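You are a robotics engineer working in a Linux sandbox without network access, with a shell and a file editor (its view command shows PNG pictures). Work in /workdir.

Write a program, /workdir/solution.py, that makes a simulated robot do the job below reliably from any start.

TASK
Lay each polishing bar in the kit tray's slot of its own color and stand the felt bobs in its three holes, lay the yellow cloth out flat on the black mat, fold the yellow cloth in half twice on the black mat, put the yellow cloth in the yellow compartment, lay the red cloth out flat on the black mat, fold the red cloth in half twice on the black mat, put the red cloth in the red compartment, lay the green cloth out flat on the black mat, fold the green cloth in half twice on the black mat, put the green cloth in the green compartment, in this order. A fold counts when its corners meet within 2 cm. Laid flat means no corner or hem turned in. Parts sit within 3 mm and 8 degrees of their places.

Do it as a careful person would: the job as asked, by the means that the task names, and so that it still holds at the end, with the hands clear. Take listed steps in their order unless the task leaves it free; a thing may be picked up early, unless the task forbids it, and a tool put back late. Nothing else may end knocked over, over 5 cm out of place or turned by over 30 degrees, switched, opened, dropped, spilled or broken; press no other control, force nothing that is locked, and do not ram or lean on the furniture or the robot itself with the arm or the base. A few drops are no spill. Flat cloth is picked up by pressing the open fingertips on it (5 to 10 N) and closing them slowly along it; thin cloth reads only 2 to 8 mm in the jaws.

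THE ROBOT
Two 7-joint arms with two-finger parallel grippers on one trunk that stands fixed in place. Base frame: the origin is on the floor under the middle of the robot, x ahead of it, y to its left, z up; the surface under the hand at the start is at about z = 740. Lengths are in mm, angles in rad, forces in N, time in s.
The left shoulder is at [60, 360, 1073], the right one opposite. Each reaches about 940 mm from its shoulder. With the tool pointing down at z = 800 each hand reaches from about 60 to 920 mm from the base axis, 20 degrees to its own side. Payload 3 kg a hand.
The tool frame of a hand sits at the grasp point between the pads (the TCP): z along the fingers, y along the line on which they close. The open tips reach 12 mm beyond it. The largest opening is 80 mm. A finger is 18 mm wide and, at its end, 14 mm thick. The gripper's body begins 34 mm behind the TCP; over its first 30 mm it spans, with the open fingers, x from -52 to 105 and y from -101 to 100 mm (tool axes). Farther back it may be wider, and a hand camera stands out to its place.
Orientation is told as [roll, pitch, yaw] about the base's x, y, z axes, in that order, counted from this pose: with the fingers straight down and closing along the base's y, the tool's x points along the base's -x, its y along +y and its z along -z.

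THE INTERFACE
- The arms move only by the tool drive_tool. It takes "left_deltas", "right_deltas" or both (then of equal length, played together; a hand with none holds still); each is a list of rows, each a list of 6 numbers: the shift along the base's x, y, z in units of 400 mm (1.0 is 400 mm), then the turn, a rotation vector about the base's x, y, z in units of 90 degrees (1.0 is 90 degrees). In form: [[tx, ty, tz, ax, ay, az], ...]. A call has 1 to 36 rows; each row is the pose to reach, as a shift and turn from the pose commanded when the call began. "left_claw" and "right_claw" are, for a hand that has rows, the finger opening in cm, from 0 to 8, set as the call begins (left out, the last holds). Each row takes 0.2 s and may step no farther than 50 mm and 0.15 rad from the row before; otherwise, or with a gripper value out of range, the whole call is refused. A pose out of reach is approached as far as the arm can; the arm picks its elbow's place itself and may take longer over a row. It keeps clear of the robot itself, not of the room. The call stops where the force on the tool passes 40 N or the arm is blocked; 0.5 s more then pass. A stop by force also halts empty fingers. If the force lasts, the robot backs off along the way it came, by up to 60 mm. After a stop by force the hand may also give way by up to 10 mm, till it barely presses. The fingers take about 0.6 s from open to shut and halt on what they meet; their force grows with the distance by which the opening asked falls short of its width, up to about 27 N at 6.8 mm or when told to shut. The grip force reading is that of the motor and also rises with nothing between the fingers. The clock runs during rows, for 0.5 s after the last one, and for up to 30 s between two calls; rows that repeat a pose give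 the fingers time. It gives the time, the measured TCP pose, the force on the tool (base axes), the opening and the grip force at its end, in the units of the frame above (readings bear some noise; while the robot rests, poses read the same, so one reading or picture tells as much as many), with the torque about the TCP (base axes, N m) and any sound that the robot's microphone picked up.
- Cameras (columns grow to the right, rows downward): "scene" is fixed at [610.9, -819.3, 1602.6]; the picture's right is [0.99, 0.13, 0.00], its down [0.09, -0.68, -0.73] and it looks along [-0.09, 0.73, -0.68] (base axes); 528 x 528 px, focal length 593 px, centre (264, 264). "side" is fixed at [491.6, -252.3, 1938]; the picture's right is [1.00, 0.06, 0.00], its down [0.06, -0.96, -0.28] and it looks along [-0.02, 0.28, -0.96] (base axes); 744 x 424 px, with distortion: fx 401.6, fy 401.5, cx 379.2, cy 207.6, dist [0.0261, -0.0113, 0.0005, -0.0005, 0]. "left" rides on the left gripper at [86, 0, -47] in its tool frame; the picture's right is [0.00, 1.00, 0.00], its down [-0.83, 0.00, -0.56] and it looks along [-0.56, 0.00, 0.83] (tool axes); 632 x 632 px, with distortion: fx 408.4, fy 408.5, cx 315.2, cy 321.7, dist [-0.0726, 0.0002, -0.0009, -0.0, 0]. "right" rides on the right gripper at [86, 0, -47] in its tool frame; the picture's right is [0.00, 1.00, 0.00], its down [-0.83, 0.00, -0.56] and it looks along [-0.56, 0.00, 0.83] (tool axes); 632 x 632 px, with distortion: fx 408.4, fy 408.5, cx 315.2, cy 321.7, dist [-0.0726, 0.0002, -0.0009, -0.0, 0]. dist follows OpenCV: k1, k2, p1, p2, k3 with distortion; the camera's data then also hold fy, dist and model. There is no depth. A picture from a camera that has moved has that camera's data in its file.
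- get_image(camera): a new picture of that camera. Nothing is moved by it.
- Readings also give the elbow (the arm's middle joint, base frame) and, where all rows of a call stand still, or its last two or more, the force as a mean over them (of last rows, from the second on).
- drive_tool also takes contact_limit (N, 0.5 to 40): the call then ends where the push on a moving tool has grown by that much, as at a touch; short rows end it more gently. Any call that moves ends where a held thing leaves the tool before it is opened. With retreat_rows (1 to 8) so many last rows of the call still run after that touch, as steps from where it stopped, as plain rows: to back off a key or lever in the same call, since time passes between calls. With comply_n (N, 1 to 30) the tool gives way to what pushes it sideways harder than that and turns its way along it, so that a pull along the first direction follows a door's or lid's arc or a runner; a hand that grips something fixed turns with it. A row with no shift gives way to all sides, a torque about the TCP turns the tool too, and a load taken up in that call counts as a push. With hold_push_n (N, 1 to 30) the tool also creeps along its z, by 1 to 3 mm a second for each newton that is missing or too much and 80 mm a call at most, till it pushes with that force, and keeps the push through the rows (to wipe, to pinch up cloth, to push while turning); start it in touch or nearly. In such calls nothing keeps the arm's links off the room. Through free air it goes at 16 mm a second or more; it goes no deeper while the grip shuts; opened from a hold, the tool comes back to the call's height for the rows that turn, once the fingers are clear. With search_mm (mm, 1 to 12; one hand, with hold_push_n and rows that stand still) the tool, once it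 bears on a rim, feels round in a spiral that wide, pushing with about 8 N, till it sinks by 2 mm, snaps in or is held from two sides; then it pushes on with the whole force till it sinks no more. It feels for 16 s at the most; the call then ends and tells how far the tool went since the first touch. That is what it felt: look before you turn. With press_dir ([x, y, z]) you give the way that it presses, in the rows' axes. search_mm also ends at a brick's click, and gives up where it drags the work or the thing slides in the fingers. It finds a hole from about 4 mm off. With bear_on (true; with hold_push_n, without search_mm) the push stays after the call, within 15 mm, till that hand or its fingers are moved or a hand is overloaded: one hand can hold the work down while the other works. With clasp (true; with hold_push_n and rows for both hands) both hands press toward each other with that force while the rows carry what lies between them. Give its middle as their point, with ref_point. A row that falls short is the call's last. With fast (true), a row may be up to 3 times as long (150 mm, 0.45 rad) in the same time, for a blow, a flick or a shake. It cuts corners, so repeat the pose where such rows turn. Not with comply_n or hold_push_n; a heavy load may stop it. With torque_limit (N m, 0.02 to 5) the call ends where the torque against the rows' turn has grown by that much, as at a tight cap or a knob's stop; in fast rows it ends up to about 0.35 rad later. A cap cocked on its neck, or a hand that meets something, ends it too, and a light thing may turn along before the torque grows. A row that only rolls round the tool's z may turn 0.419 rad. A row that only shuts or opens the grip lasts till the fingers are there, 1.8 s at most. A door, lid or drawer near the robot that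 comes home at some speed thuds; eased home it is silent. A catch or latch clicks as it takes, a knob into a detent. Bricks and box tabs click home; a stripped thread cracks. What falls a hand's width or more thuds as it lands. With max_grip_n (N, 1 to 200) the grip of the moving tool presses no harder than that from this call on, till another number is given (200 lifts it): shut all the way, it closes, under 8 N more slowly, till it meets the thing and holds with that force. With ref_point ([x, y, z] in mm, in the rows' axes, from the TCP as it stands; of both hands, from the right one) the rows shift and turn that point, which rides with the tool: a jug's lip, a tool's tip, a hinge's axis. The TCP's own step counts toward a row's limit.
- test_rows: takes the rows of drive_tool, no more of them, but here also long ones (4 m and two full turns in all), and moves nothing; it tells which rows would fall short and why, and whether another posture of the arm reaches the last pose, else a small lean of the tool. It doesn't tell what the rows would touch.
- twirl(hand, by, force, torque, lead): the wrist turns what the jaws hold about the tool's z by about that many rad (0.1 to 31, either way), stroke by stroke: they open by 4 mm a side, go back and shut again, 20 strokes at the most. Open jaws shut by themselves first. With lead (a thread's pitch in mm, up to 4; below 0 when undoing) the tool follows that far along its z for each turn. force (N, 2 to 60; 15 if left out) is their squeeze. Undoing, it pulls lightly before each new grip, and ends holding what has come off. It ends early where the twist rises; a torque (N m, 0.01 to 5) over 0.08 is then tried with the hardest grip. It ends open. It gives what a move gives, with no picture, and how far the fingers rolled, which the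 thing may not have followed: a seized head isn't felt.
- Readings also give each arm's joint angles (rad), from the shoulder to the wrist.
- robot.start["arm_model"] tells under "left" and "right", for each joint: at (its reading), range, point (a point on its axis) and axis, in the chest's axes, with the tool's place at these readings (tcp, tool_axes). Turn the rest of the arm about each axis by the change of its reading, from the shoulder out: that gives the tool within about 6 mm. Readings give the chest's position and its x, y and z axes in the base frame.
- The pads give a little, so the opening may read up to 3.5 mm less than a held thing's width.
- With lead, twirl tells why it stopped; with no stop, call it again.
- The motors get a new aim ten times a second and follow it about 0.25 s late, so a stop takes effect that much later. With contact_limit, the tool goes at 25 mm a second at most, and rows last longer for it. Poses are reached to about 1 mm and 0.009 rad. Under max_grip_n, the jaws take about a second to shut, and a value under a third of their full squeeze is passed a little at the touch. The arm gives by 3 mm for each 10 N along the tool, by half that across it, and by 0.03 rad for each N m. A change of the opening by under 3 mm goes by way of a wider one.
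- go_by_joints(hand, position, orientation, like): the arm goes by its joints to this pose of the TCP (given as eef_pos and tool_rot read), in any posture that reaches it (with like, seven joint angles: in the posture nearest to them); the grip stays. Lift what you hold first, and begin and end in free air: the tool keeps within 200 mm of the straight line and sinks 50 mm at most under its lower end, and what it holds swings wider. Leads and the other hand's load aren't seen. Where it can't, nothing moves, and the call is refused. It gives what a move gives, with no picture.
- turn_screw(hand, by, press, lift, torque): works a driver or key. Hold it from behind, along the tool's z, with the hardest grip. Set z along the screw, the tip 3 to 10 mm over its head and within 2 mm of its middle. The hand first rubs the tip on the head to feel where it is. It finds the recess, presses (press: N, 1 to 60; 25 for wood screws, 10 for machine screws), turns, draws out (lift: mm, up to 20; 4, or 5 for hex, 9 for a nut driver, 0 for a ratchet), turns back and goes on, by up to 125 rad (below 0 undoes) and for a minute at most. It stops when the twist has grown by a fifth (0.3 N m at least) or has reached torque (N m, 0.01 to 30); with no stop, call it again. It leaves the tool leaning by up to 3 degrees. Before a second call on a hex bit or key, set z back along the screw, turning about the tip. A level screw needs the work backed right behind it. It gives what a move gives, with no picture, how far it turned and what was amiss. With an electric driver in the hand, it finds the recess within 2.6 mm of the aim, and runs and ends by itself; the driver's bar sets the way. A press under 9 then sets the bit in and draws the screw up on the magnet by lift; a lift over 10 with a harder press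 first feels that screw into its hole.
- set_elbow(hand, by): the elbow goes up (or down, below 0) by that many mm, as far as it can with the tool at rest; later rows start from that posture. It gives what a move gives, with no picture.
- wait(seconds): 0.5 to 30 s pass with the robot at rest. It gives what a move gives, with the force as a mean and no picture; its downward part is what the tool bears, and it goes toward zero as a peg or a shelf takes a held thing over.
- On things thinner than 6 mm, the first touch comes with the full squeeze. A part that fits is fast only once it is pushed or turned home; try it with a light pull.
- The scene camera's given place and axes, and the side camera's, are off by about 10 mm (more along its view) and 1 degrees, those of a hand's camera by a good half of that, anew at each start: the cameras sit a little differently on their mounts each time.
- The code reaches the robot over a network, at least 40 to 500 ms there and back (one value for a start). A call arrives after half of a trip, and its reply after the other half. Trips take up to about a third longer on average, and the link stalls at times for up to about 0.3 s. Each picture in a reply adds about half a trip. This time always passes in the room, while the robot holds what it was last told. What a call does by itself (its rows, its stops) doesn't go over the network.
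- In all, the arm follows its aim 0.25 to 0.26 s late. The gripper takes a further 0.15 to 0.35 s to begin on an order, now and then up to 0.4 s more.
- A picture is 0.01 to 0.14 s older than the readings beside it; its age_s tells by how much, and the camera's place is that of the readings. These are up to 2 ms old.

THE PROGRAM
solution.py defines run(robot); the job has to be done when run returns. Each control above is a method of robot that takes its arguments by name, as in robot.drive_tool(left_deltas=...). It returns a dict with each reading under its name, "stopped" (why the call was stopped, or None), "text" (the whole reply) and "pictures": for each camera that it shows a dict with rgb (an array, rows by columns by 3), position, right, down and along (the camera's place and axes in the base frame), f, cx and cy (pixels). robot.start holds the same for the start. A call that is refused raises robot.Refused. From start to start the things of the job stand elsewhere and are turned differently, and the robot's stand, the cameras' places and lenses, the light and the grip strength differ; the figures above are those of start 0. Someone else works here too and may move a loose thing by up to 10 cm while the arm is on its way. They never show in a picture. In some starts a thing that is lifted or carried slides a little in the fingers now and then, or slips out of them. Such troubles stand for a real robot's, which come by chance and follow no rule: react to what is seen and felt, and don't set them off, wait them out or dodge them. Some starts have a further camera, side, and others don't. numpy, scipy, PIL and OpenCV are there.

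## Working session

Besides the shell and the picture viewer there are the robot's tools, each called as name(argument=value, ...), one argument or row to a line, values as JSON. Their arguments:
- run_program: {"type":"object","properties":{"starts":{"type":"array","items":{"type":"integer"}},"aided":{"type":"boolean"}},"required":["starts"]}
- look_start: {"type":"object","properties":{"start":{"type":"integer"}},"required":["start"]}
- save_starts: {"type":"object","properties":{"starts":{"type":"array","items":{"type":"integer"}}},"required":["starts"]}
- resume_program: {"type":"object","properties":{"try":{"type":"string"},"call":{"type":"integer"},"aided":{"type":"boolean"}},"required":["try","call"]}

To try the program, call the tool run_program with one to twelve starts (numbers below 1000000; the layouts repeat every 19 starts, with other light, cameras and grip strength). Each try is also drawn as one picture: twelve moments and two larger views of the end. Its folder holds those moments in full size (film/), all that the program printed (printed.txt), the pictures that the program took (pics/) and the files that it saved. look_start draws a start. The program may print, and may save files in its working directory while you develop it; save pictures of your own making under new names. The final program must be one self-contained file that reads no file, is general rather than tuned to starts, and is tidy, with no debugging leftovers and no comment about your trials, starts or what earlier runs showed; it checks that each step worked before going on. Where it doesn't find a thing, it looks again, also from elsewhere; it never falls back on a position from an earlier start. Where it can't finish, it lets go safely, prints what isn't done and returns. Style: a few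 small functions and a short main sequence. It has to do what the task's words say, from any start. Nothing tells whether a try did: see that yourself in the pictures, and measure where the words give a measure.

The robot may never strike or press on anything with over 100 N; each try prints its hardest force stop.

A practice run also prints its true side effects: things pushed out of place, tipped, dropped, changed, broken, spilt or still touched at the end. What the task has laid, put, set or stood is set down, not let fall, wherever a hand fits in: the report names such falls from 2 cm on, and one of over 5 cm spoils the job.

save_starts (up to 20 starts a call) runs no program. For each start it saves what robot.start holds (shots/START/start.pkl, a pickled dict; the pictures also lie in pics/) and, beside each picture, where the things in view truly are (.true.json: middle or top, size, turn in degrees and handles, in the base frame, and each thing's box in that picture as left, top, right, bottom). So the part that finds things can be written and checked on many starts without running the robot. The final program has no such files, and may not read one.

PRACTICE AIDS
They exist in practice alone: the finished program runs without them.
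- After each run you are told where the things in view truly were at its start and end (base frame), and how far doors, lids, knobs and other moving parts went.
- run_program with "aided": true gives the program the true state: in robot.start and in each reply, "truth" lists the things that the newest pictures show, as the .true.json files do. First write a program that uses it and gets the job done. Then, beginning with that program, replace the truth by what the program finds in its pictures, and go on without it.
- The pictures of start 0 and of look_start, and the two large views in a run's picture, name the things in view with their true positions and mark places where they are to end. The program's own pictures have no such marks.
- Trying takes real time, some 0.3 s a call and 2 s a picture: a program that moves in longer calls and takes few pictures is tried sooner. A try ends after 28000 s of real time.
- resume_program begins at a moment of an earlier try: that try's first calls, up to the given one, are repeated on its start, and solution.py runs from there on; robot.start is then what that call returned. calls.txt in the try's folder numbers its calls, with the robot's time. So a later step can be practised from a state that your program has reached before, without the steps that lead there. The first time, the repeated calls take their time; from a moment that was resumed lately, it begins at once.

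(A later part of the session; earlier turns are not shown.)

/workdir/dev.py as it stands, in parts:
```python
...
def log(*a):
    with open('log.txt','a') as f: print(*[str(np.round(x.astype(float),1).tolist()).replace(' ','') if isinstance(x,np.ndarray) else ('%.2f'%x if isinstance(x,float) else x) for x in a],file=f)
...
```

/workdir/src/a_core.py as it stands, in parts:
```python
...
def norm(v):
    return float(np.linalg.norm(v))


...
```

run_program(
  starts=[0,2,3,4,5,6,7,8,15,17,20,30],
  aided=true,
)

```text
start 0: the program ran to its end; ended at 1050 s after 591 calls; force stops 2, the hardest at 40 N; side effects: none; picture: runs/020_start0/film.png
truly, at the start (base frame, mm): felt bob middle [728.0, -94.0, 772.0], turned -62.0 degrees; felt bob middle [747.0, -129.0, 772.0], turned -62.0 degrees; felt bob middle [766.0, -165.0, 772.0], turned -62.0 degrees; white polishing bar middle [732.0, 62.0, 752.0], turned -96.0 degrees; brown polishing bar middle [690.0, 1.0, 752.0], turned -97.0 degrees; blue polishing bar middle [714.0, 140.0, 752.0], turned -94.0 degrees; yellow cloth middle [430.0, 384.0, 755.0]; black mat top [480.0, 130.0, 743.0], turned -90.0 degrees; yellow compartment top [427.0, -122.0, 746.0], turned -90.0 degrees; red cloth middle [602.0, 380.0, 753.0]; red compartment top [427.0, -288.0, 746.0], turned -90.0 degrees; green cloth middle [716.0, 236.0, 755.0]; green compartment top [593.0, -288.0, 746.0], turned -90.0 degrees; cream impeller middle [385.0, -550.0, 746.0], turned -76.0 degrees; hose tail middle [560.0, -545.0, 776.0], turned -90.0 degrees; cream impeller middle [467.0, -550.0, 746.0], turned -68.0 degrees
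truly, at the end (base frame, mm): felt bob middle [661.0, -172.0, 780.0], turned -62.0 degrees; felt bob middle [662.0, -120.0, 780.0], turned -62.0 degrees; felt bob middle [662.0, -69.0, 780.0], turned -62.0 degrees; white polishing bar middle [598.0, -68.0, 775.0], turned -90.0 degrees; brown polishing bar middle [599.0, -120.0, 775.0], turned -90.0 degrees; blue polishing bar middle [598.0, -173.0, 775.0], turned -90.0 degrees; yellow cloth middle [475.0, 162.0, 755.0]; black mat top [480.0, 130.0, 743.0], turned -90.0 degrees; yellow compartment top [432.0, -120.0, 746.0], turned -90.0 degrees; red cloth middle [602.0, 380.0, 753.0]; red compartment top [432.0, -286.0, 746.0], turned -90.0 degrees; green cloth middle [716.0, 237.0, 755.0]; green compartment top [598.0, -286.0, 746.0], turned -90.0 degrees; red poppet middle [560.0, -489.0, 765.0], turned -90.0 degrees; hose tail middle [560.0, -545.0, 776.0], turned -90.0 degrees; cream impeller middle [467.0, -550.0, 746.0], turned -68.0 degrees
pack_cloth (yellow): the cloth does not lie flat
pack_cloth (yellow): the first fold is not neat
pack_cloth (yellow): the second fold is not neat

start 2: the program ran to its end; ended at 375 s after 246 calls; force stops 2, the hardest at 40 N; side effects: none; picture: runs/020_start2/film.png
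truly, at the start (base frame, mm): felt bob middle [797.0, 0.0, 772.0], turned -66.0 degrees; felt bob middle [813.0, -37.0, 772.0], turned -66.0 degrees; felt bob middle [830.0, -73.0, 772.0], turned -66.0 degrees; white polishing bar middle [690.0, 58.0, 752.0], turned -87.0 degrees; brown polishing bar middle [701.0, 0.0, 752.0], turned -83.0 degrees; blue polishing bar middle [736.0, 131.0, 752.0], turned -77.0 degrees; yellow cloth middle [430.0, 384.0, 755.0]; black mat top [480.0, 130.0, 743.0], turned -90.0 degrees; yellow compartment top [427.0, -122.0, 746.0], turned -90.0 degrees; red cloth middle [602.0, 380.0, 753.0]; red compartment top [427.0, -288.0, 746.0], turned -90.0 degrees; green cloth middle [716.0, 236.0, 755.0]; green compartment top [593.0, -288.0, 746.0], turned -90.0 degrees; cream impeller middle [385.0, -550.0, 746.0], turned -76.0 degrees; hose tail middle [560.0, -545.0, 776.0], turned -90.0 degrees; cream impeller middle [467.0, -550.0, 746.0], turned -68.0 degrees
truly, at the end (base frame, mm): felt bob middle [657.0, -174.0, 780.0], turned -67.0 degrees; felt bob middle [657.0, -122.0, 780.0], turned -67.0 degrees; felt bob middle [656.0, -71.0, 780.0], turned -66.0 degrees; white polishing bar middle [594.0, -70.0, 775.0], turned -90.0 degrees; brown polishing bar middle [595.0, -122.0, 775.0], turned -89.0 degrees; blue polishing bar middle [595.0, -174.0, 775.0], turned -90.0 degrees; yellow cloth middle [542.0, -32.0, 770.0]; black mat top [480.0, 130.0, 743.0], turned -90.0 degrees; yellow compartment top [428.0, -122.0, 746.0], turned -90.0 degrees; red cloth middle [602.0, 380.0, 753.0]; red compartment top [428.0, -288.0, 746.0], turned -90.0 degrees; green cloth middle [716.0, 236.0, 755.0]; green compartment top [594.0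, -288.0, 746.0], turned -90.0 degrees; red poppet middle [560.0, -489.0, 765.0], turned -90.0 degrees; hose tail middle [560.0, -545.0, 776.0], turned -90.0 degrees; cream impeller middle [467.0, -550.0, 746.0], turned -68.0 degrees
pack_cloth (yellow): stopped in row 14 (right hand): the held thing left the tool; the commanded pose is now the measured one
clearing the hands: stopped in row 5 (left hand): the held thing left the tool; the commanded pose is now the measured one
pack_cloth (yellow): the tray is not in sight
pack_cloth (yellow): the tray is not in sight

start 3: the program ran to its end; ended at 1129 s after 576 calls; force stops 10, the hardest at 40 N; side effects: none; picture: runs/020_start3/film.png
truly, at the start (base frame, mm): felt bob middle [727.0, -130.0, 772.0], turned -59.0 degrees; felt bob middle [748.0, -164.0, 772.0], turned -59.0 degrees; felt bob middle [768.0, -198.0, 772.0], turned -59.0 degrees; white polishing bar middle [680.0, 59.0, 752.0], turned -82.0 degrees; brown polishing bar middle [712.0, 5.0, 752.0], turned -87.0 degrees; blue polishing bar middle [692.0, 132.0, 752.0], turned -108.0 degrees; yellow cloth middle [430.0, 384.0, 755.0]; black mat top [480.0, 130.0, 743.0], turned -90.0 degrees; yellow compartment top [427.0, -122.0, 746.0], turned -90.0 degrees; red cloth middle [602.0, 380.0, 753.0]; red compartment top [427.0, -288.0, 746.0], turned -90.0 degrees; green cloth middle [716.0, 236.0, 755.0]; green compartment top [593.0, -288.0, 746.0], turned -90.0 degrees; polishing kit tray middle [510.0, -205.0, 757.0], turned -90.0 degrees; narrow drilled block middle [748.0, -164.0, 751.0], turned -59.0 degrees; red poppet middle [560.0, -489.0, 765.0], turned -90.0 degrees
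truly, at the end (base frame, mm): felt bob middle [724.0, -212.0, 749.0], turned -6.0 degrees; felt bob middle [658.0, -117.0, 780.0], turned -51.0 degrees; felt bob middle [658.0, -65.0, 780.0], turned -57.0 degrees; white polishing bar middle [596.0, -66.0, 775.0], turned -90.0 degrees; brown polishing bar middle [596.0, -117.0, 775.0], turned -90.0 degrees; blue polishing bar middle [596.0, -168.0, 775.0], turned -89.0 degrees; yellow cloth middle [478.0, 129.0, 746.0]; black mat top [480.0, 130.0, 743.0], turned -90.0 degrees; yellow compartment top [429.0, -118.0, 746.0], turned -90.0 degrees; red cloth middle [602.0, 380.0, 753.0]; red compartment top [430.0, -284.0, 746.0], turned -90.0 degrees; green cloth middle [716.0, 237.0, 755.0]; green compartment top [596.0, -283.0, 746.0], turned -90.0 degrees; red poppet middle [560.0, -489.0, 765.0], turned -90.0 degrees; hose tail middle [560.0, -545.0, 776.0], turned -90.0 degrees; cream impeller middle [467.0, -550.0, 746.0], turned -68.0 degrees
lay_bar (blue): stopped in row 2 (left hand): the held thing left the tool; the commanded pose is now the measured one
stand_bob (0): stopped in row 1 (right hand): the held thing left the tool; the commanded pose is now the measured one
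stand_bob (0): the part does not go in
pack_cloth (yellow): the second fold is not neat
pack_cloth (yellow): the first fold is not neat
pack_cloth (yellow): the first fold is not neat

start 4: the program ran to its end; ended at 996 s after 585 calls; force stops 7, the hardest at 40 N; side effects: none; picture: runs/020_start4/film.png
truly, at the start (base frame, mm): felt bob middle [762.0, -127.0, 772.0], turned -100.0 degrees; felt bob middle [755.0, -167.0, 772.0], turned -100.0 degrees; felt bob middle [748.0, -206.0, 772.0], turned -100.0 degrees; white polishing bar middle [693.0, 59.0, 752.0], turned -78.0 degrees; brown polishing bar middle [731.0, -1.0, 752.0], turned -95.0 degrees; blue polishing bar middle [741.0, 123.0, 752.0], turned -82.0 degrees; yellow cloth middle [430.0, 384.0, 755.0]; black mat top [480.0, 130.0, 743.0], turned -90.0 degrees; yellow compartment top [427.0, -122.0, 746.0], turned -90.0 degrees; red cloth middle [602.0, 380.0, 753.0]; red compartment top [427.0, -288.0, 746.0], turned -90.0 degrees; green cloth middle [716.0, 236.0, 755.0]; green compartment top [593.0, -288.0, 746.0], turned -90.0 degrees; polishing kit tray middle [510.0, -205.0, 757.0], turned -90.0 degrees; narrow drilled block middle [755.0, -167.0, 751.0], turned -100.0 degrees
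truly, at the end (base frame, mm): felt bob middle [760.0, -128.0, 772.0], turned -100.0 degrees; felt bob middle [755.0, -165.0, 772.0], turned -100.0 degrees; felt bob middle [692.0, -202.0, 749.0], turned -6.0 degrees; white polishing bar middle [595.0, -69.0, 775.0], turned -89.0 degrees; brown polishing bar middle [596.0, -122.0, 775.0], turned -89.0 degrees; blue polishing bar middle [597.0, -174.0, 775.0], turned -89.0 degrees; yellow cloth middle [486.0, 160.0, 756.0]; black mat top [480.0, 130.0, 743.0], turned -90.0 degrees; yellow compartment top [430.0, -123.0, 746.0], turned -89.0 degrees; red cloth middle [602.0, 380.0, 753.0]; red compartment top [431.0, -289.0, 746.0], turned -89.0 degrees; green cloth middle [716.0, 237.0, 755.0]; green compartment top [597.0, -288.0, 746.0], turned -89.0 degrees; red poppet middle [560.0, -489.0, 765.0], turned -90.0 degrees; hose tail middle [560.0, -545.0, 776.0], turned -90.0 degrees; cream impeller middle [467.0, -550.0, 746.0], turned -68.0 degrees
stand_bob (0): stopped in row 1 (right hand): the held thing left the tool; the commanded pose is now the measured one
stand_bob (0): the fingers missed the part
stand_bob (1): the fingers missed the part
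stand_bob (1): the fingers missed the part
stand_bob (2): the fingers missed the part
stand_bob (2): the fingers missed the part
pack_cloth (yellow): the cloth does not lie flat
pack_cloth (yellow): the cloth does not lie flat
pack_cloth (yellow): the second fold is not neat

start 5: the program ran to its end; ended at 944 s after 531 calls; force stops 0; side effects: none; picture: runs/020_start5/film.png
truly, at the start (base frame, mm): felt bob middle [762.0, -82.0, 772.0], turned -62.0 degrees; felt bob middle [781.0, -117.0, 772.0], turned -62.0 degrees; felt bob middle [800.0, -152.0, 772.0], turned -62.0 degrees; white polishing bar middle [717.0, 60.0, 752.0], turned -82.0 degrees; brown polishing bar middle [701.0, 3.0, 752.0], turned -83.0 degrees; blue polishing bar middle [699.0, 124.0, 752.0], turned -73.0 degrees; yellow cloth middle [429.0, 384.0, 755.0]; black mat top [480.0, 130.0, 743.0], turned -90.0 degrees; yellow compartment top [427.0, -122.0, 746.0], turned -90.0 degrees; red cloth middle [602.0, 380.0, 753.0]; red compartment top [427.0, -288.0, 746.0], turned -90.0 degrees; green cloth middle [716.0, 237.0, 755.0]; green compartment top [593.0, -288.0, 746.0], turned -90.0 degrees; polishing kit tray middle [510.0, -205.0, 757.0], turned -90.0 degrees; narrow drilled block middle [781.0, -117.0, 751.0], turned -62.0 degrees; brass taper plug middle [416.0, 784.0, 769.0], turned -56.0 degrees
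truly, at the end (base frame, mm): felt bob middle [655.0, -180.0, 800.0], turned -55.0 degrees; felt bob middle [659.0, -123.0, 780.0], turned -61.0 degrees; felt bob middle [659.0, -71.0, 780.0], turned -61.0 degrees; white polishing bar middle [596.0, -71.0, 775.0], turned -90.0 degrees; brown polishing bar middle [597.0, -123.0, 775.0], turned -90.0 degrees; blue polishing bar middle [597.0, -175.0, 775.0], turned -90.0 degrees; yellow cloth middle [468.0, 122.0, 744.0]; black mat top [480.0, 130.0, 743.0], turned -90.0 degrees; yellow compartment top [430.0, -123.0, 746.0], turned -90.0 degrees; red cloth middle [602.0, 380.0, 753.0]; red compartment top [431.0, -289.0, 746.0], turned -90.0 degrees; green cloth middle [716.0, 237.0, 755.0]; green compartment top [597.0, -289.0, 746.0], turned -90.0 degrees; red poppet middle [560.0, -489.0, 765.0], turned -90.0 degrees; hose tail middle [560.0, -545.0, 776.0], turned -90.0 degrees; cream impeller middle [467.0, -550.0, 746.0], turned -68.0 degrees
stand_bob (1): the part does not go in
pack_cloth (yellow): the second fold is not neat
pack_cloth (yellow): the cloth does not lie flat
pack_cloth (yellow): the cloth does not lie flat

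start 6: the program ran to its end; ended at 1219 s after 637 calls; force stops 8, the hardest at 48 N; side effects: none; picture: runs/020_start6/film.png
truly, at the start (base frame, mm): felt bob middle [798.0, -35.0, 772.0], turned -102.0 degrees; felt bob middle [790.0, -74.0, 772.0], turned -102.0 degrees; felt bob middle [782.0, -113.0, 772.0], turned -102.0 degrees; white polishing bar middle [684.0, 70.0, 752.0], turned -95.0 degrees; brown polishing bar middle [678.0, 6.0, 752.0], turned -93.0 degrees; blue polishing bar middle [697.0, 130.0, 752.0], turned -88.0 degrees; yellow cloth middle [429.0, 384.0, 755.0]; black mat top [480.0, 130.0, 743.0], turned -90.0 degrees; yellow compartment top [427.0, -122.0, 746.0], turned -90.0 degrees; red cloth middle [602.0, 380.0, 753.0]; red compartment top [427.0, -288.0, 746.0], turned -90.0 degrees; green cloth middle [716.0, 237.0, 755.0]; green compartment top [593.0, -288.0, 746.0], turned -90.0 degrees; polishing kit tray middle [510.0, -205.0, 757.0], turned -90.0 degrees; narrow drilled block middle [790.0, -74.0, 751.0], turned -102.0 degrees
truly, at the end (base frame, mm): felt bob middle [654.0, -67.0, 780.0], turned -102.0 degrees; felt bob middle [655.0, -119.0, 780.0], turned -103.0 degrees; felt bob middle [633.0, -192.0, 783.0], turned -67.0 degrees; white polishing bar middle [591.0, -67.0, 775.0], turned -90.0 degrees; brown polishing bar middle [591.0, -119.0, 775.0], turned -90.0 degrees; blue polishing bar middle [593.0, -171.0, 775.0], turned -90.0 degrees; yellow cloth middle [448.0, 171.0, 750.0]; black mat top [480.0, 130.0, 743.0], turned -90.0 degrees; yellow compartment top [426.0, -120.0, 746.0], turned -90.0 degrees; red cloth middle [602.0, 380.0, 753.0]; red compartment top [426.0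, -286.0, 746.0], turned -90.0 degrees; green cloth middle [716.0, 237.0, 755.0]; green compartment top [592.0, -285.0, 746.0], turned -90.0 degrees; red poppet middle [560.0, -489.0, 765.0], turned -90.0 degrees; hose tail middle [560.0, -545.0, 776.0], turned -90.0 degrees; cream impeller middle [467.0, -550.0, 746.0], turned -68.0 degrees
stand_bob (2): the part does not go in
pack_cloth (yellow): the fingers missed the folded cloth
pack_cloth (yellow): the cloth does not lie flat
pack_cloth (yellow): the cloth does not lie flat

start 7: the program ran to its end; ended at 1014 s after 494 calls; force stops 11, the hardest at 40 N; side effects: none; picture: runs/020_start7/film.png
truly, at the start (base frame, mm): felt bob middle [746.0, -133.0, 772.0], turned -85.0 degrees; felt bob middle [749.0, -173.0, 772.0], turned -85.0 degrees; felt bob middle [753.0, -212.0, 772.0], turned -85.0 degrees; white polishing bar middle [707.0, 57.0, 752.0], turned -77.0 degrees; brown polishing bar middle [690.0, -2.0, 752.0], turned -92.0 degrees; blue polishing bar middle [738.0, 131.0, 752.0], turned -76.0 degrees; yellow cloth middle [430.0, 384.0, 755.0]; black mat top [480.0, 130.0, 743.0], turned -90.0 degrees; yellow compartment top [427.0, -122.0, 746.0], turned -90.0 degrees; red cloth middle [602.0, 380.0, 753.0]; red compartment top [427.0, -288.0, 746.0], turned -90.0 degrees; green cloth middle [716.0, 236.0, 755.0]; green compartment top [593.0, -288.0, 746.0], turned -90.0 degrees; narrow drilled block middle [749.0, -173.0, 751.0], turned -85.0 degrees; polishing kit tray middle [510.0, -205.0, 757.0], turned -90.0 degrees
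truly, at the end (base frame, mm): felt bob middle [652.0, -177.0, 780.0], turned -83.0 degrees; felt bob middle [654.0, -126.0, 780.0], turned -85.0 degrees; felt bob middle [655.0, -74.0, 780.0], turned -84.0 degrees; white polishing bar middle [592.0, -73.0, 775.0], turned -91.0 degrees; brown polishing bar middle [590.0, -125.0, 775.0], turned -91.0 degrees; blue polishing bar middle [589.0, -175.0, 775.0], turned -91.0 degrees; yellow cloth middle [475.0, 123.0, 744.0]; black mat top [480.0, 130.0, 743.0], turned -90.0 degrees; yellow compartment top [424.0, -120.0, 746.0], turned -91.0 degrees; red cloth middle [602.0, 380.0, 753.0]; red compartment top [421.0, -286.0, 746.0], turned -91.0 degrees; green cloth middle [716.0, 237.0, 755.0]; green compartment top [587.0, -290.0, 746.0], turned -91.0 degrees; red poppet middle [560.0, -489.0, 765.0], turned -90.0 degrees; hose tail middle [560.0, -545.0, 776.0], turned -90.0 degrees; cream impeller middle [467.0, -550.0, 746.0], turned -68.0 degrees
pack_cloth (yellow): the cloth does not lie flat
pack_cloth (yellow): stopped in row 3 (right hand): the force on the tool passed its limit at 40 N (the readings are from after the stop); the commanded pose is now the measured one
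pack_cloth (yellow): the cloth does not lie flat

start 8: the program ran to its end; ended at 1267 s after 606 calls; force stops 3, the hardest at 40 N; side effects: none; picture: runs/020_start8/film.png
truly, at the start (base frame, mm): felt bob middle [761.0, -61.0, 772.0], turned -96.0 degrees; felt bob middle [757.0, -101.0, 772.0], turned -96.0 degrees; felt bob middle [753.0, -141.0, 772.0], turned -96.0 degrees; white polishing bar middle [721.0, 51.0, 752.0], turned -81.0 degrees; brown polishing bar middle [690.0, -2.0, 752.0], turned -92.0 degrees; blue polishing bar middle [709.0, 144.0, 752.0], turned -91.0 degrees; yellow cloth middle [430.0, 384.0, 755.0]; black mat top [480.0, 130.0, 743.0], turned -90.0 degrees; yellow compartment top [427.0, -122.0, 746.0], turned -90.0 degrees; red cloth middle [602.0, 380.0, 753.0]; red compartment top [427.0, -288.0, 746.0], turned -90.0 degrees; green cloth middle [716.0, 236.0, 755.0]; green compartment top [593.0, -288.0, 746.0], turned -90.0 degrees; polishing kit tray middle [510.0, -205.0, 757.0], turned -90.0 degrees; narrow drilled block middle [757.0, -101.0, 751.0], turned -96.0 degrees
truly, at the end (base frame, mm): felt bob middle [647.0, -67.0, 780.0], turned -98.0 degrees; felt bob middle [647.0, -119.0, 780.0], turned -99.0 degrees; felt bob middle [783.0, -142.0, 760.0], turned -92.0 degrees; white polishing bar middle [585.0, -67.0, 775.0], turned -90.0 degrees; brown polishing bar middle [585.0, -119.0, 775.0], turned -90.0 degrees; blue polishing bar middle [584.0, -170.0, 775.0], turned -90.0 degrees; yellow cloth middle [553.0, 102.0, 748.0]; black mat top [480.0, 130.0, 743.0], turned -90.0 degrees; yellow compartment top [418.0, -117.0, 746.0], turned -90.0 degrees; red cloth middle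 [602.0, 380.0, 753.0]; red compartment top [417.0, -283.0, 746.0], turned -90.0 degrees; green cloth middle [716.0, 237.0, 755.0]; green compartment top [583.0, -285.0, 746.0], turned -90.0 degrees; red poppet middle [560.0, -489.0, 765.0], turned -90.0 degrees; hose tail middle [560.0, -545.0, 776.0], turned -90.0 degrees; cream impeller middle [467.0, -550.0, 746.0], turned -68.0 degrees
stand_bob (0): the part does not go in
stand_bob (0): the fingers missed the part
stand_bob (1): the fingers missed the part
pack_cloth (yellow): the second fold is not neat
pack_cloth (yellow): the cloth does not lie flat
pack_cloth (yellow): the cloth does not lie flat

start 15: the program ran to its end; ended at 1050 s after 518 calls; force stops 5, the hardest at 40 N; side effects: none; picture: runs/020_start15/film.png
truly, at the start (base frame, mm): felt bob middle [712.0, -91.0, 772.0], turned -108.0 degrees; felt bob middle [700.0, -129.0, 772.0], turned -108.0 degrees; felt bob middle [688.0, -167.0, 772.0], turned -108.0 degrees; white polishing bar middle [676.0, 103.0, 752.0], turned -84.0 degrees; brown polishing bar middle [640.0, 48.0, 752.0], turned -92.0 degrees; blue polishing bar middle [694.0, 154.0, 752.0], turned -88.0 degrees; yellow cloth middle [380.0, 434.0, 755.0]; black mat top [430.0, 180.0, 743.0], turned -90.0 degrees; yellow compartment top [377.0, -72.0, 746.0], turned -90.0 degrees; red cloth middle [552.0, 430.0, 753.0]; red compartment top [377.0, -238.0, 746.0], turned -90.0 degrees; green cloth middle [666.0, 286.0, 755.0]; green compartment top [543.0, -238.0, 746.0], turned -90.0 degrees; polishing kit tray middle [460.0, -155.0, 757.0], turned -90.0 degrees
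truly, at the end (base frame, mm): felt bob middle [606.0, -24.0, 780.0], turned -109.0 degrees; felt bob middle [605.0, -76.0, 780.0], turned -109.0 degrees; felt bob middle [605.0, -128.0, 780.0], turned -105.0 degrees; white polishing bar middle [543.0, -23.0, 775.0], turned -90.0 degrees; brown polishing bar middle [542.0, -75.0, 775.0], turned -91.0 degrees; blue polishing bar middle [542.0, -126.0, 775.0], turned -91.0 degrees; yellow cloth middle [389.0, 187.0, 751.0]; black mat top [430.0, 180.0, 743.0], turned -90.0 degrees; yellow compartment top [376.0, -73.0, 746.0], turned -91.0 degrees; red cloth middle [552.0, 430.0, 753.0]; red compartment top [374.0, -239.0, 746.0], turned -91.0 degrees; green cloth middle [666.0, 287.0, 755.0]; green compartment top [540.0, -241.0, 746.0], turned -91.0 degrees; red poppet middle [510.0, -439.0, 765.0], turned -90.0 degrees; hose tail middle [510.0, -495.0, 776.0], turned -90.0 degrees; small drilled block middle [510.0, -465.0, 751.0], turned -90.0 degrees
stand_bob (1): the part does not go in
stand_bob (2): the part does not go in
pack_cloth (yellow): the first fold is not neat
pack_cloth (yellow): the hands do not get to the cloth
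pack_cloth (yellow): the cloth does not lie flat

start 17: the program ran to its end; ended at 1047 s after 558 calls; force stops 1, the hardest at 40 N; side effects: none; picture: runs/020_start17/film.png
truly, at the start (base frame, mm): felt bob middle [811.0, -42.0, 772.0], turned -106.0 degrees; felt bob middle [800.0, -81.0, 772.0], turned -106.0 degrees; felt bob middle [789.0, -119.0, 772.0], turned -106.0 degrees; white polishing bar middle [784.0, 114.0, 752.0], turned -91.0 degrees; brown polishing bar middle [789.0, 52.0, 752.0], turned -88.0 degrees; blue polishing bar middle [764.0, 173.0, 752.0], turned -109.0 degrees; yellow cloth middle [480.0, 434.0, 755.0]; black mat top [530.0, 180.0, 743.0], turned -90.0 degrees; yellow compartment top [477.0, -72.0, 746.0], turned -90.0 degrees; red cloth middle [652.0, 430.0, 753.0]; red compartment top [477.0, -238.0, 746.0], turned -90.0 degrees; green cloth middle [766.0, 286.0, 755.0]; green compartment top [643.0, -238.0, 746.0], turned -90.0 degrees; cream impeller middle [435.0, -585.0, 746.0], turned -90.0 degrees; cream impeller middle [435.0, -500.0, 746.0], turned -76.0 degrees; cream impeller middle [517.0, -585.0, 746.0], turned -99.0 degrees
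truly, at the end (base frame, mm): felt bob middle [707.0, -18.0, 780.0], turned -103.0 degrees; felt bob middle [706.0, -71.0, 780.0], turned -105.0 degrees; felt bob middle [706.0, -123.0, 780.0], turned -106.0 degrees; white polishing bar middle [644.0, -18.0, 775.0], turned -90.0 degrees; brown polishing bar middle [645.0, -70.0, 780.0], turned -90.0 degrees; blue polishing bar middle [643.0, -123.0, 775.0], turned -91.0 degrees; yellow cloth middle [533.0, 220.0, 756.0]; black mat top [530.0, 180.0, 743.0], turned -90.0 degrees; yellow compartment top [477.0, -69.0, 746.0], turned -90.0 degrees; red cloth middle [652.0, 430.0, 753.0]; red compartment top [476.0, -235.0, 746.0], turned -90.0 degrees; green cloth middle [766.0, 287.0, 755.0]; green compartment top [642.0, -236.0, 746.0], turned -90.0 degrees; cream impeller middle [435.0, -500.0, 746.0], turned -76.0 degrees; cream impeller middle [517.0, -500.0, 746.0], turned -68.0 degrees; red poppet middle [610.0, -439.0, 765.0], turned -90.0 degrees
pack_cloth (yellow): the second fold is not neat
pack_cloth (yellow): the fingers missed the hanging cloth
pack_cloth (yellow): the second fold is not neat

start 20: the program ran to its end; ended at 1645 s after 834 calls; force stops 21, the hardest at 51 N; side effects: none; picture: runs/020_start20/film.png
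truly, at the start (base frame, mm): felt bob middle [761.0, -102.0, 772.0], turned -120.0 degrees; felt bob middle [741.0, -137.0, 772.0], turned -120.0 degrees; felt bob middle [721.0, -172.0, 772.0], turned -120.0 degrees; white polishing bar middle [714.0, 56.0, 752.0], turned -87.0 degrees; brown polishing bar middle [690.0, -2.0, 752.0], turned -92.0 degrees; blue polishing bar middle [722.0, 137.0, 752.0], turned -81.0 degrees; yellow cloth middle [430.0, 384.0, 755.0]; black mat top [480.0, 130.0, 743.0], turned -90.0 degrees; yellow compartment top [427.0, -122.0, 746.0], turned -90.0 degrees; red cloth middle [602.0, 380.0, 753.0]; red compartment top [427.0, -288.0, 746.0], turned -90.0 degrees; green cloth middle [716.0, 236.0, 755.0]; green compartment top [593.0, -288.0, 746.0], turned -90.0 degrees; narrow drilled block middle [741.0, -137.0, 751.0], turned -120.0 degrees; polishing kit tray middle [510.0, -205.0, 757.0], turned -90.0 degrees
truly, at the end (base frame, mm): felt bob middle [652.0, -67.0, 780.0], turned -121.0 degrees; felt bob middle [652.0, -119.0, 780.0], turned -120.0 degrees; felt bob middle [652.0, -170.0, 780.0], turned -119.0 degrees; white polishing bar middle [589.0, -67.0, 775.0], turned -90.0 degrees; brown polishing bar middle [588.0, -119.0, 775.0], turned -90.0 degrees; blue polishing bar middle [588.0, -171.0, 775.0], turned -89.0 degrees; yellow cloth middle [417.0, -124.0, 754.0]; black mat top [480.0, 130.0, 743.0], turned -90.0 degrees; yellow compartment top [422.0, -120.0, 746.0], turned -90.0 degrees; red cloth middle [473.0, 132.0, 747.0]; red compartment top [423.0, -286.0, 746.0], turned -90.0 degrees; green cloth middle [716.0, 237.0, 755.0]; green compartment top [589.0, -285.0, 746.0], turned -90.0 degrees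; red poppet middle [560.0, -489.0, 765.0], turned -90.0 degrees; hose tail middle [560.0, -545.0, 776.0], turned -90.0 degrees; cream impeller middle [467.0, -550.0, 746.0], turned -68.0 degrees
lay_bar (brown): stopped in row 2 (left hand): the held thing left the tool; the commanded pose is now the measured one
pack_cloth (yellow): the cloth does not lie flat
pack_cloth (red): the hands do not get to the cloth
pack_cloth (red): the second fold is not neat
pack_cloth (red): the first fold is not neat

start 30: the program ran to its end; ended at 1109 s after 555 calls; force stops 7, the hardest at 40 N; side effects: none; picture: runs/020_start30/film.png
truly, at the start (base frame, mm): felt bob middle [727.0, -145.0, 772.0], turned -94.0 degrees; felt bob middle [724.0, -184.0, 772.0], turned -94.0 degrees; felt bob middle [721.0, -224.0, 772.0], turned -94.0 degrees; white polishing bar middle [723.0, 64.0, 752.0], turned -84.0 degrees; brown polishing bar middle [712.0, 13.0, 752.0], turned -88.0 degrees; blue polishing bar middle [713.0, 138.0, 752.0], turned -93.0 degrees; yellow cloth middle [429.0, 384.0, 755.0]; black mat top [480.0, 130.0, 743.0], turned -90.0 degrees; yellow compartment top [427.0, -122.0, 746.0], turned -90.0 degrees; red cloth middle [602.0, 380.0, 753.0]; red compartment top [427.0, -288.0, 746.0], turned -90.0 degrees; green cloth middle [716.0, 237.0, 755.0]; green compartment top [593.0, -288.0, 746.0], turned -90.0 degrees; cream impeller middle [385.0, -550.0, 746.0], turned -76.0 degrees; cream impeller middle [467.0, -550.0, 746.0], turned -68.0 degrees; cream impeller middle [385.0, -635.0, 746.0], turned -90.0 degrees
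truly, at the end (base frame, mm): felt bob middle [656.0, -123.0, 780.0], turned -96.0 degrees; felt bob middle [721.0, -212.0, 771.0], turned 178.0 degrees; felt bob middle [655.0, -175.0, 780.0], turned -96.0 degrees; white polishing bar middle [593.0, -70.0, 775.0], turned -91.0 degrees; brown polishing bar middle [592.0, -123.0, 775.0], turned -91.0 degrees; blue polishing bar middle [591.0, -175.0, 775.0], turned -91.0 degrees; yellow cloth middle [473.0, 122.0, 744.0]; black mat top [480.0, 130.0, 743.0], turned -90.0 degrees; yellow compartment top [427.0, -120.0, 746.0], turned -91.0 degrees; red cloth middle [602.0, 380.0, 753.0]; red compartment top [425.0, -286.0, 746.0], turned -91.0 degrees; green cloth middle [716.0, 237.0, 755.0]; green compartment top [591.0, -288.0, 746.0], turned -91.0 degrees; red poppet middle [560.0, -489.0, 765.0], turned -90.0 degrees; hose tail middle [560.0, -545.0, 776.0], turned -90.0 degrees; cream impeller middle [467.0, -550.0, 746.0], turned -68.0 degrees
stand_bob (1): stopped in row 1 (right hand): the held thing left the tool; the commanded pose is now the measured one
stand_bob (2): the fingers missed the part
stand_bob (2): the fingers missed the part
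pack_cloth (yellow): the first fold is not neat
pack_cloth (yellow): the cloth does not lie flat
pack_cloth (yellow): the cloth does not lie flat
```

```bash
cd /workdir; cat > tmp/p1.py <<'E'
import re,sys,json,numpy as np
run=sys.argv[1]
for s in sys.argv[2:]:
    L=open(f'runs/{run}_start{s}/log.txt').read().split('\n'); o=[]; cur=''
    for l in L:
        if l.startswith('VARIANT'): break
        if l.startswith('HELD'):
            t=np.array(json.loads(l.split()[1])); T=[(np.array(json.loads(m[0])),m[1]) for m in re.findall(r'(\[\d+,-?\d+,\d+\])/-?\d+/(\d+)',l)]
            if T: c,tl=min(T,key=lambda c:np.linalg.norm(c[0]-t)); cur+=' H%s t%s'%(np.round(c-t).astype(int).tolist(),tl)
        elif l.startswith('  sunk'): cur+=' s%.0f'%json.loads(l.split()[1])[2]
        elif l.startswith('  searched'): cur+=' S%s'%np.round(json.loads(l.split()[2])).astype(int).tolist()
        elif l.startswith('TROUBLE'): cur+=' !'+l.split()[-1][:5]
        elif l.startswith('DONE'): o.append(l.split()[1][:2]+':'+cur); cur=''
    print(s,' | '.join(o).replace(', ',','))
E
python3 tmp/p1.py 020 0 2 3 4 5 6 7 8 15 17 20 30; grep -h "search" runs/020_start{0,5,8}/log.txt | grep "^t" | cut -c1-330 | sed 's/.*lower_into//' | head -14
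```

```text
0 bl: H[1,0,-14] t0 s3 S[1,0,13] | br: H[2,0,-11] t0 s3 S[-2,-1,14] | wh: H[0,0,-13] t0 s11 | 0: H[1,0,-17] t1 s3 S[0,0,22] | 1: H[1,1,-15] t1 s3 S[-1,-2,22] | 2: H[3,0,-16] t0 s2 S[0,0,22]
2 bl: H[2,0,-12] t0 s2 S[-1,1,12] | br: H[2,0,-12] t0 s3 S[1,1,13] | wh: H[0,0,-12] t0 s13 | 0: H[0,1,-15] t1 s2 S[0,0,22] | 1: H[4,0,-17] t1 s0 S[3,-3,20] | 2: H[2,0,-16] t0 s19
3 bl: !one H[0,0,-13] t0 s2 S[0,1,12] | br: H[0,0,-8] t0 s7 S[1,-1,14] | wh: H[0,0,-13] t0 s3 S[0,0,13] | 0: !one H[-1,0,-37] t1 s3 S[-1,0,5] H[-1,0,-34] t1 s5 S[-1,-7,6] H[-1,0,-33] t3 s0 S[1,-6,7] !in | 1: H[-2,1,-16] t3 s3 S[-2,2,22] | 2: H[0,0,-17] t1 s3 S[0,1,22]
4 bl: H[0,-1,-13] t1 s12 | br: H[1,0,-11] t0 s4 S[0,0,13] | wh: H[0,0,-12] t0 s1 S[0,1,12] | 0: !one !part | 1: !part !part | 2: !part !part
5 bl: H[2,0,-12] t0 s2 S[-1,2,13] | br: H[1,0,-11] t0 s2 S[1,3,13] | wh: H[0,0,-9] t0 s13 | 0: H[1,0,-18] t1 s2 S[-3,0,22] | 1: H[-2,1,-14] t1 s6 S[-1,0,26] H[-2,0,-13] t1 s6 S[-2,-1,26] H[-2,0,-13] t2 s7 S[-2,-7,27] !in H[1,0,-17] t1 s22 | 2: H[0,1,-20] t1 s20
6 bl: H[-1,0,-11] t0 s2 S[1,2,12] | br: H[-1,0,-10] t0 s13 | wh: H[-1,0,-10] t0 s12 | 0: H[2,0,-18] t0 s1 S[1,0,20] | 1: H[1,0,-15] t0 s4 S[0,0,22] | 2: H[0,-1,-11] t1 s6 S[0,0,26] H[0,0,-12] t1 s7 S[3,-6,26] H[0,0,-11] t1 s6 S[2,-5,26] !in H[1,0,-17] t1 s1 S[2,0,21]
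7 bl: H[-1,0,-11] t0 s13 | br: H[2,0,-14] t0 s1 S[2,0,7] H[2,0,-13] t5 s5 S[2,1,12] | wh: H[-1,0,-12] t0 s2 S[1,-1,13] | 0: H[0,0,-16] t1 s3 S[1,0,23] | 1: H[-1,0,-16] t0 s3 S[0,1,23] | 2: H[-1,0,-16] t1 s3 S[-1,0,22]
8 bl: H[1,0,-11] t0 s1 S[1,0,11] | br: H[0,0,-11] t0 s4 S[0,-2,14] | wh: H[0,0,-6] t0 s12 | 0: H[-2,0,-12] t1 s4 S[0,2,25] H[-2,0,-12] t1 s4 S[7,1,26] H[-1,0,-10] t1 s6 S[6,0,25] !in !part | 1: !part H[1,1,-18] t2 s-0 S[2,1,20] | 2: H[1,0,-13] t1 s23
15 bl: H[2,0,-14] t0 s1 S[1,-1,11] | br: H[0,0,-11] t0 s14 | wh: H[0,0,-11] t0 s4 S[1,2,13] | 0: H[0,0,-17] t0 s4 S[0,0,23] | 1: H[0,0,-12] t1 s6 S[0,2,26] H[0,0,-13] t0 s6 S[1,1,26] H[0,0,-13] t0 s6 S[1,1,26] !in H[2,0,-17] t0 s1 S[2,1,21] | 2: H[1,0,-10] t1 s26 H[1,0,-11] t1 s26 H[1,0,-12] t1 s26 !in H[1,-1,-15] t0 s3 S[0,0,22]
17 bl: H[-2,0,-15] t0 s13 | br: H[3,0,-11] t0 s2 S[0,3,8] | wh: H[-2,0,-14] t0 s2 S[0,-1,13] | 0: H[-2,0,-20] t1 s3 S[0,-1,22] | 1: H[-2,0,-16] t1 s3 S[-2,0,23] | 2: H[3,0,-18] t1 s1 S[0,-3,21]
20 bl: H[0,0,-11] t0 s4 S[0,1,14] | br: !one H[0,0,-15] t0 s0 S[-1,0,10] | wh: H[-2,0,-13] t0 s4 S[-1,-2,14] | 0: H[0,0,-16] t0 s3 S[1,-1,22] | 1: H[0,0,-18] t1 s2 S[1,0,22] | 2: H[1,0,-16] t0 s3 S[3,1,22]
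30 bl: H[0,0,-12] t0 s12 | br: H[0,0,-9] t0 s5 S[0,2,13] | wh: H[-1,1,-12] t0 s3 S[1,0,13] | 0: H[1,-1,-19] t1 s1 S[1,-1,21] | 1: !one H[0,0,-19] t1 s0 S[2,0,20] | 2: !part !part
```

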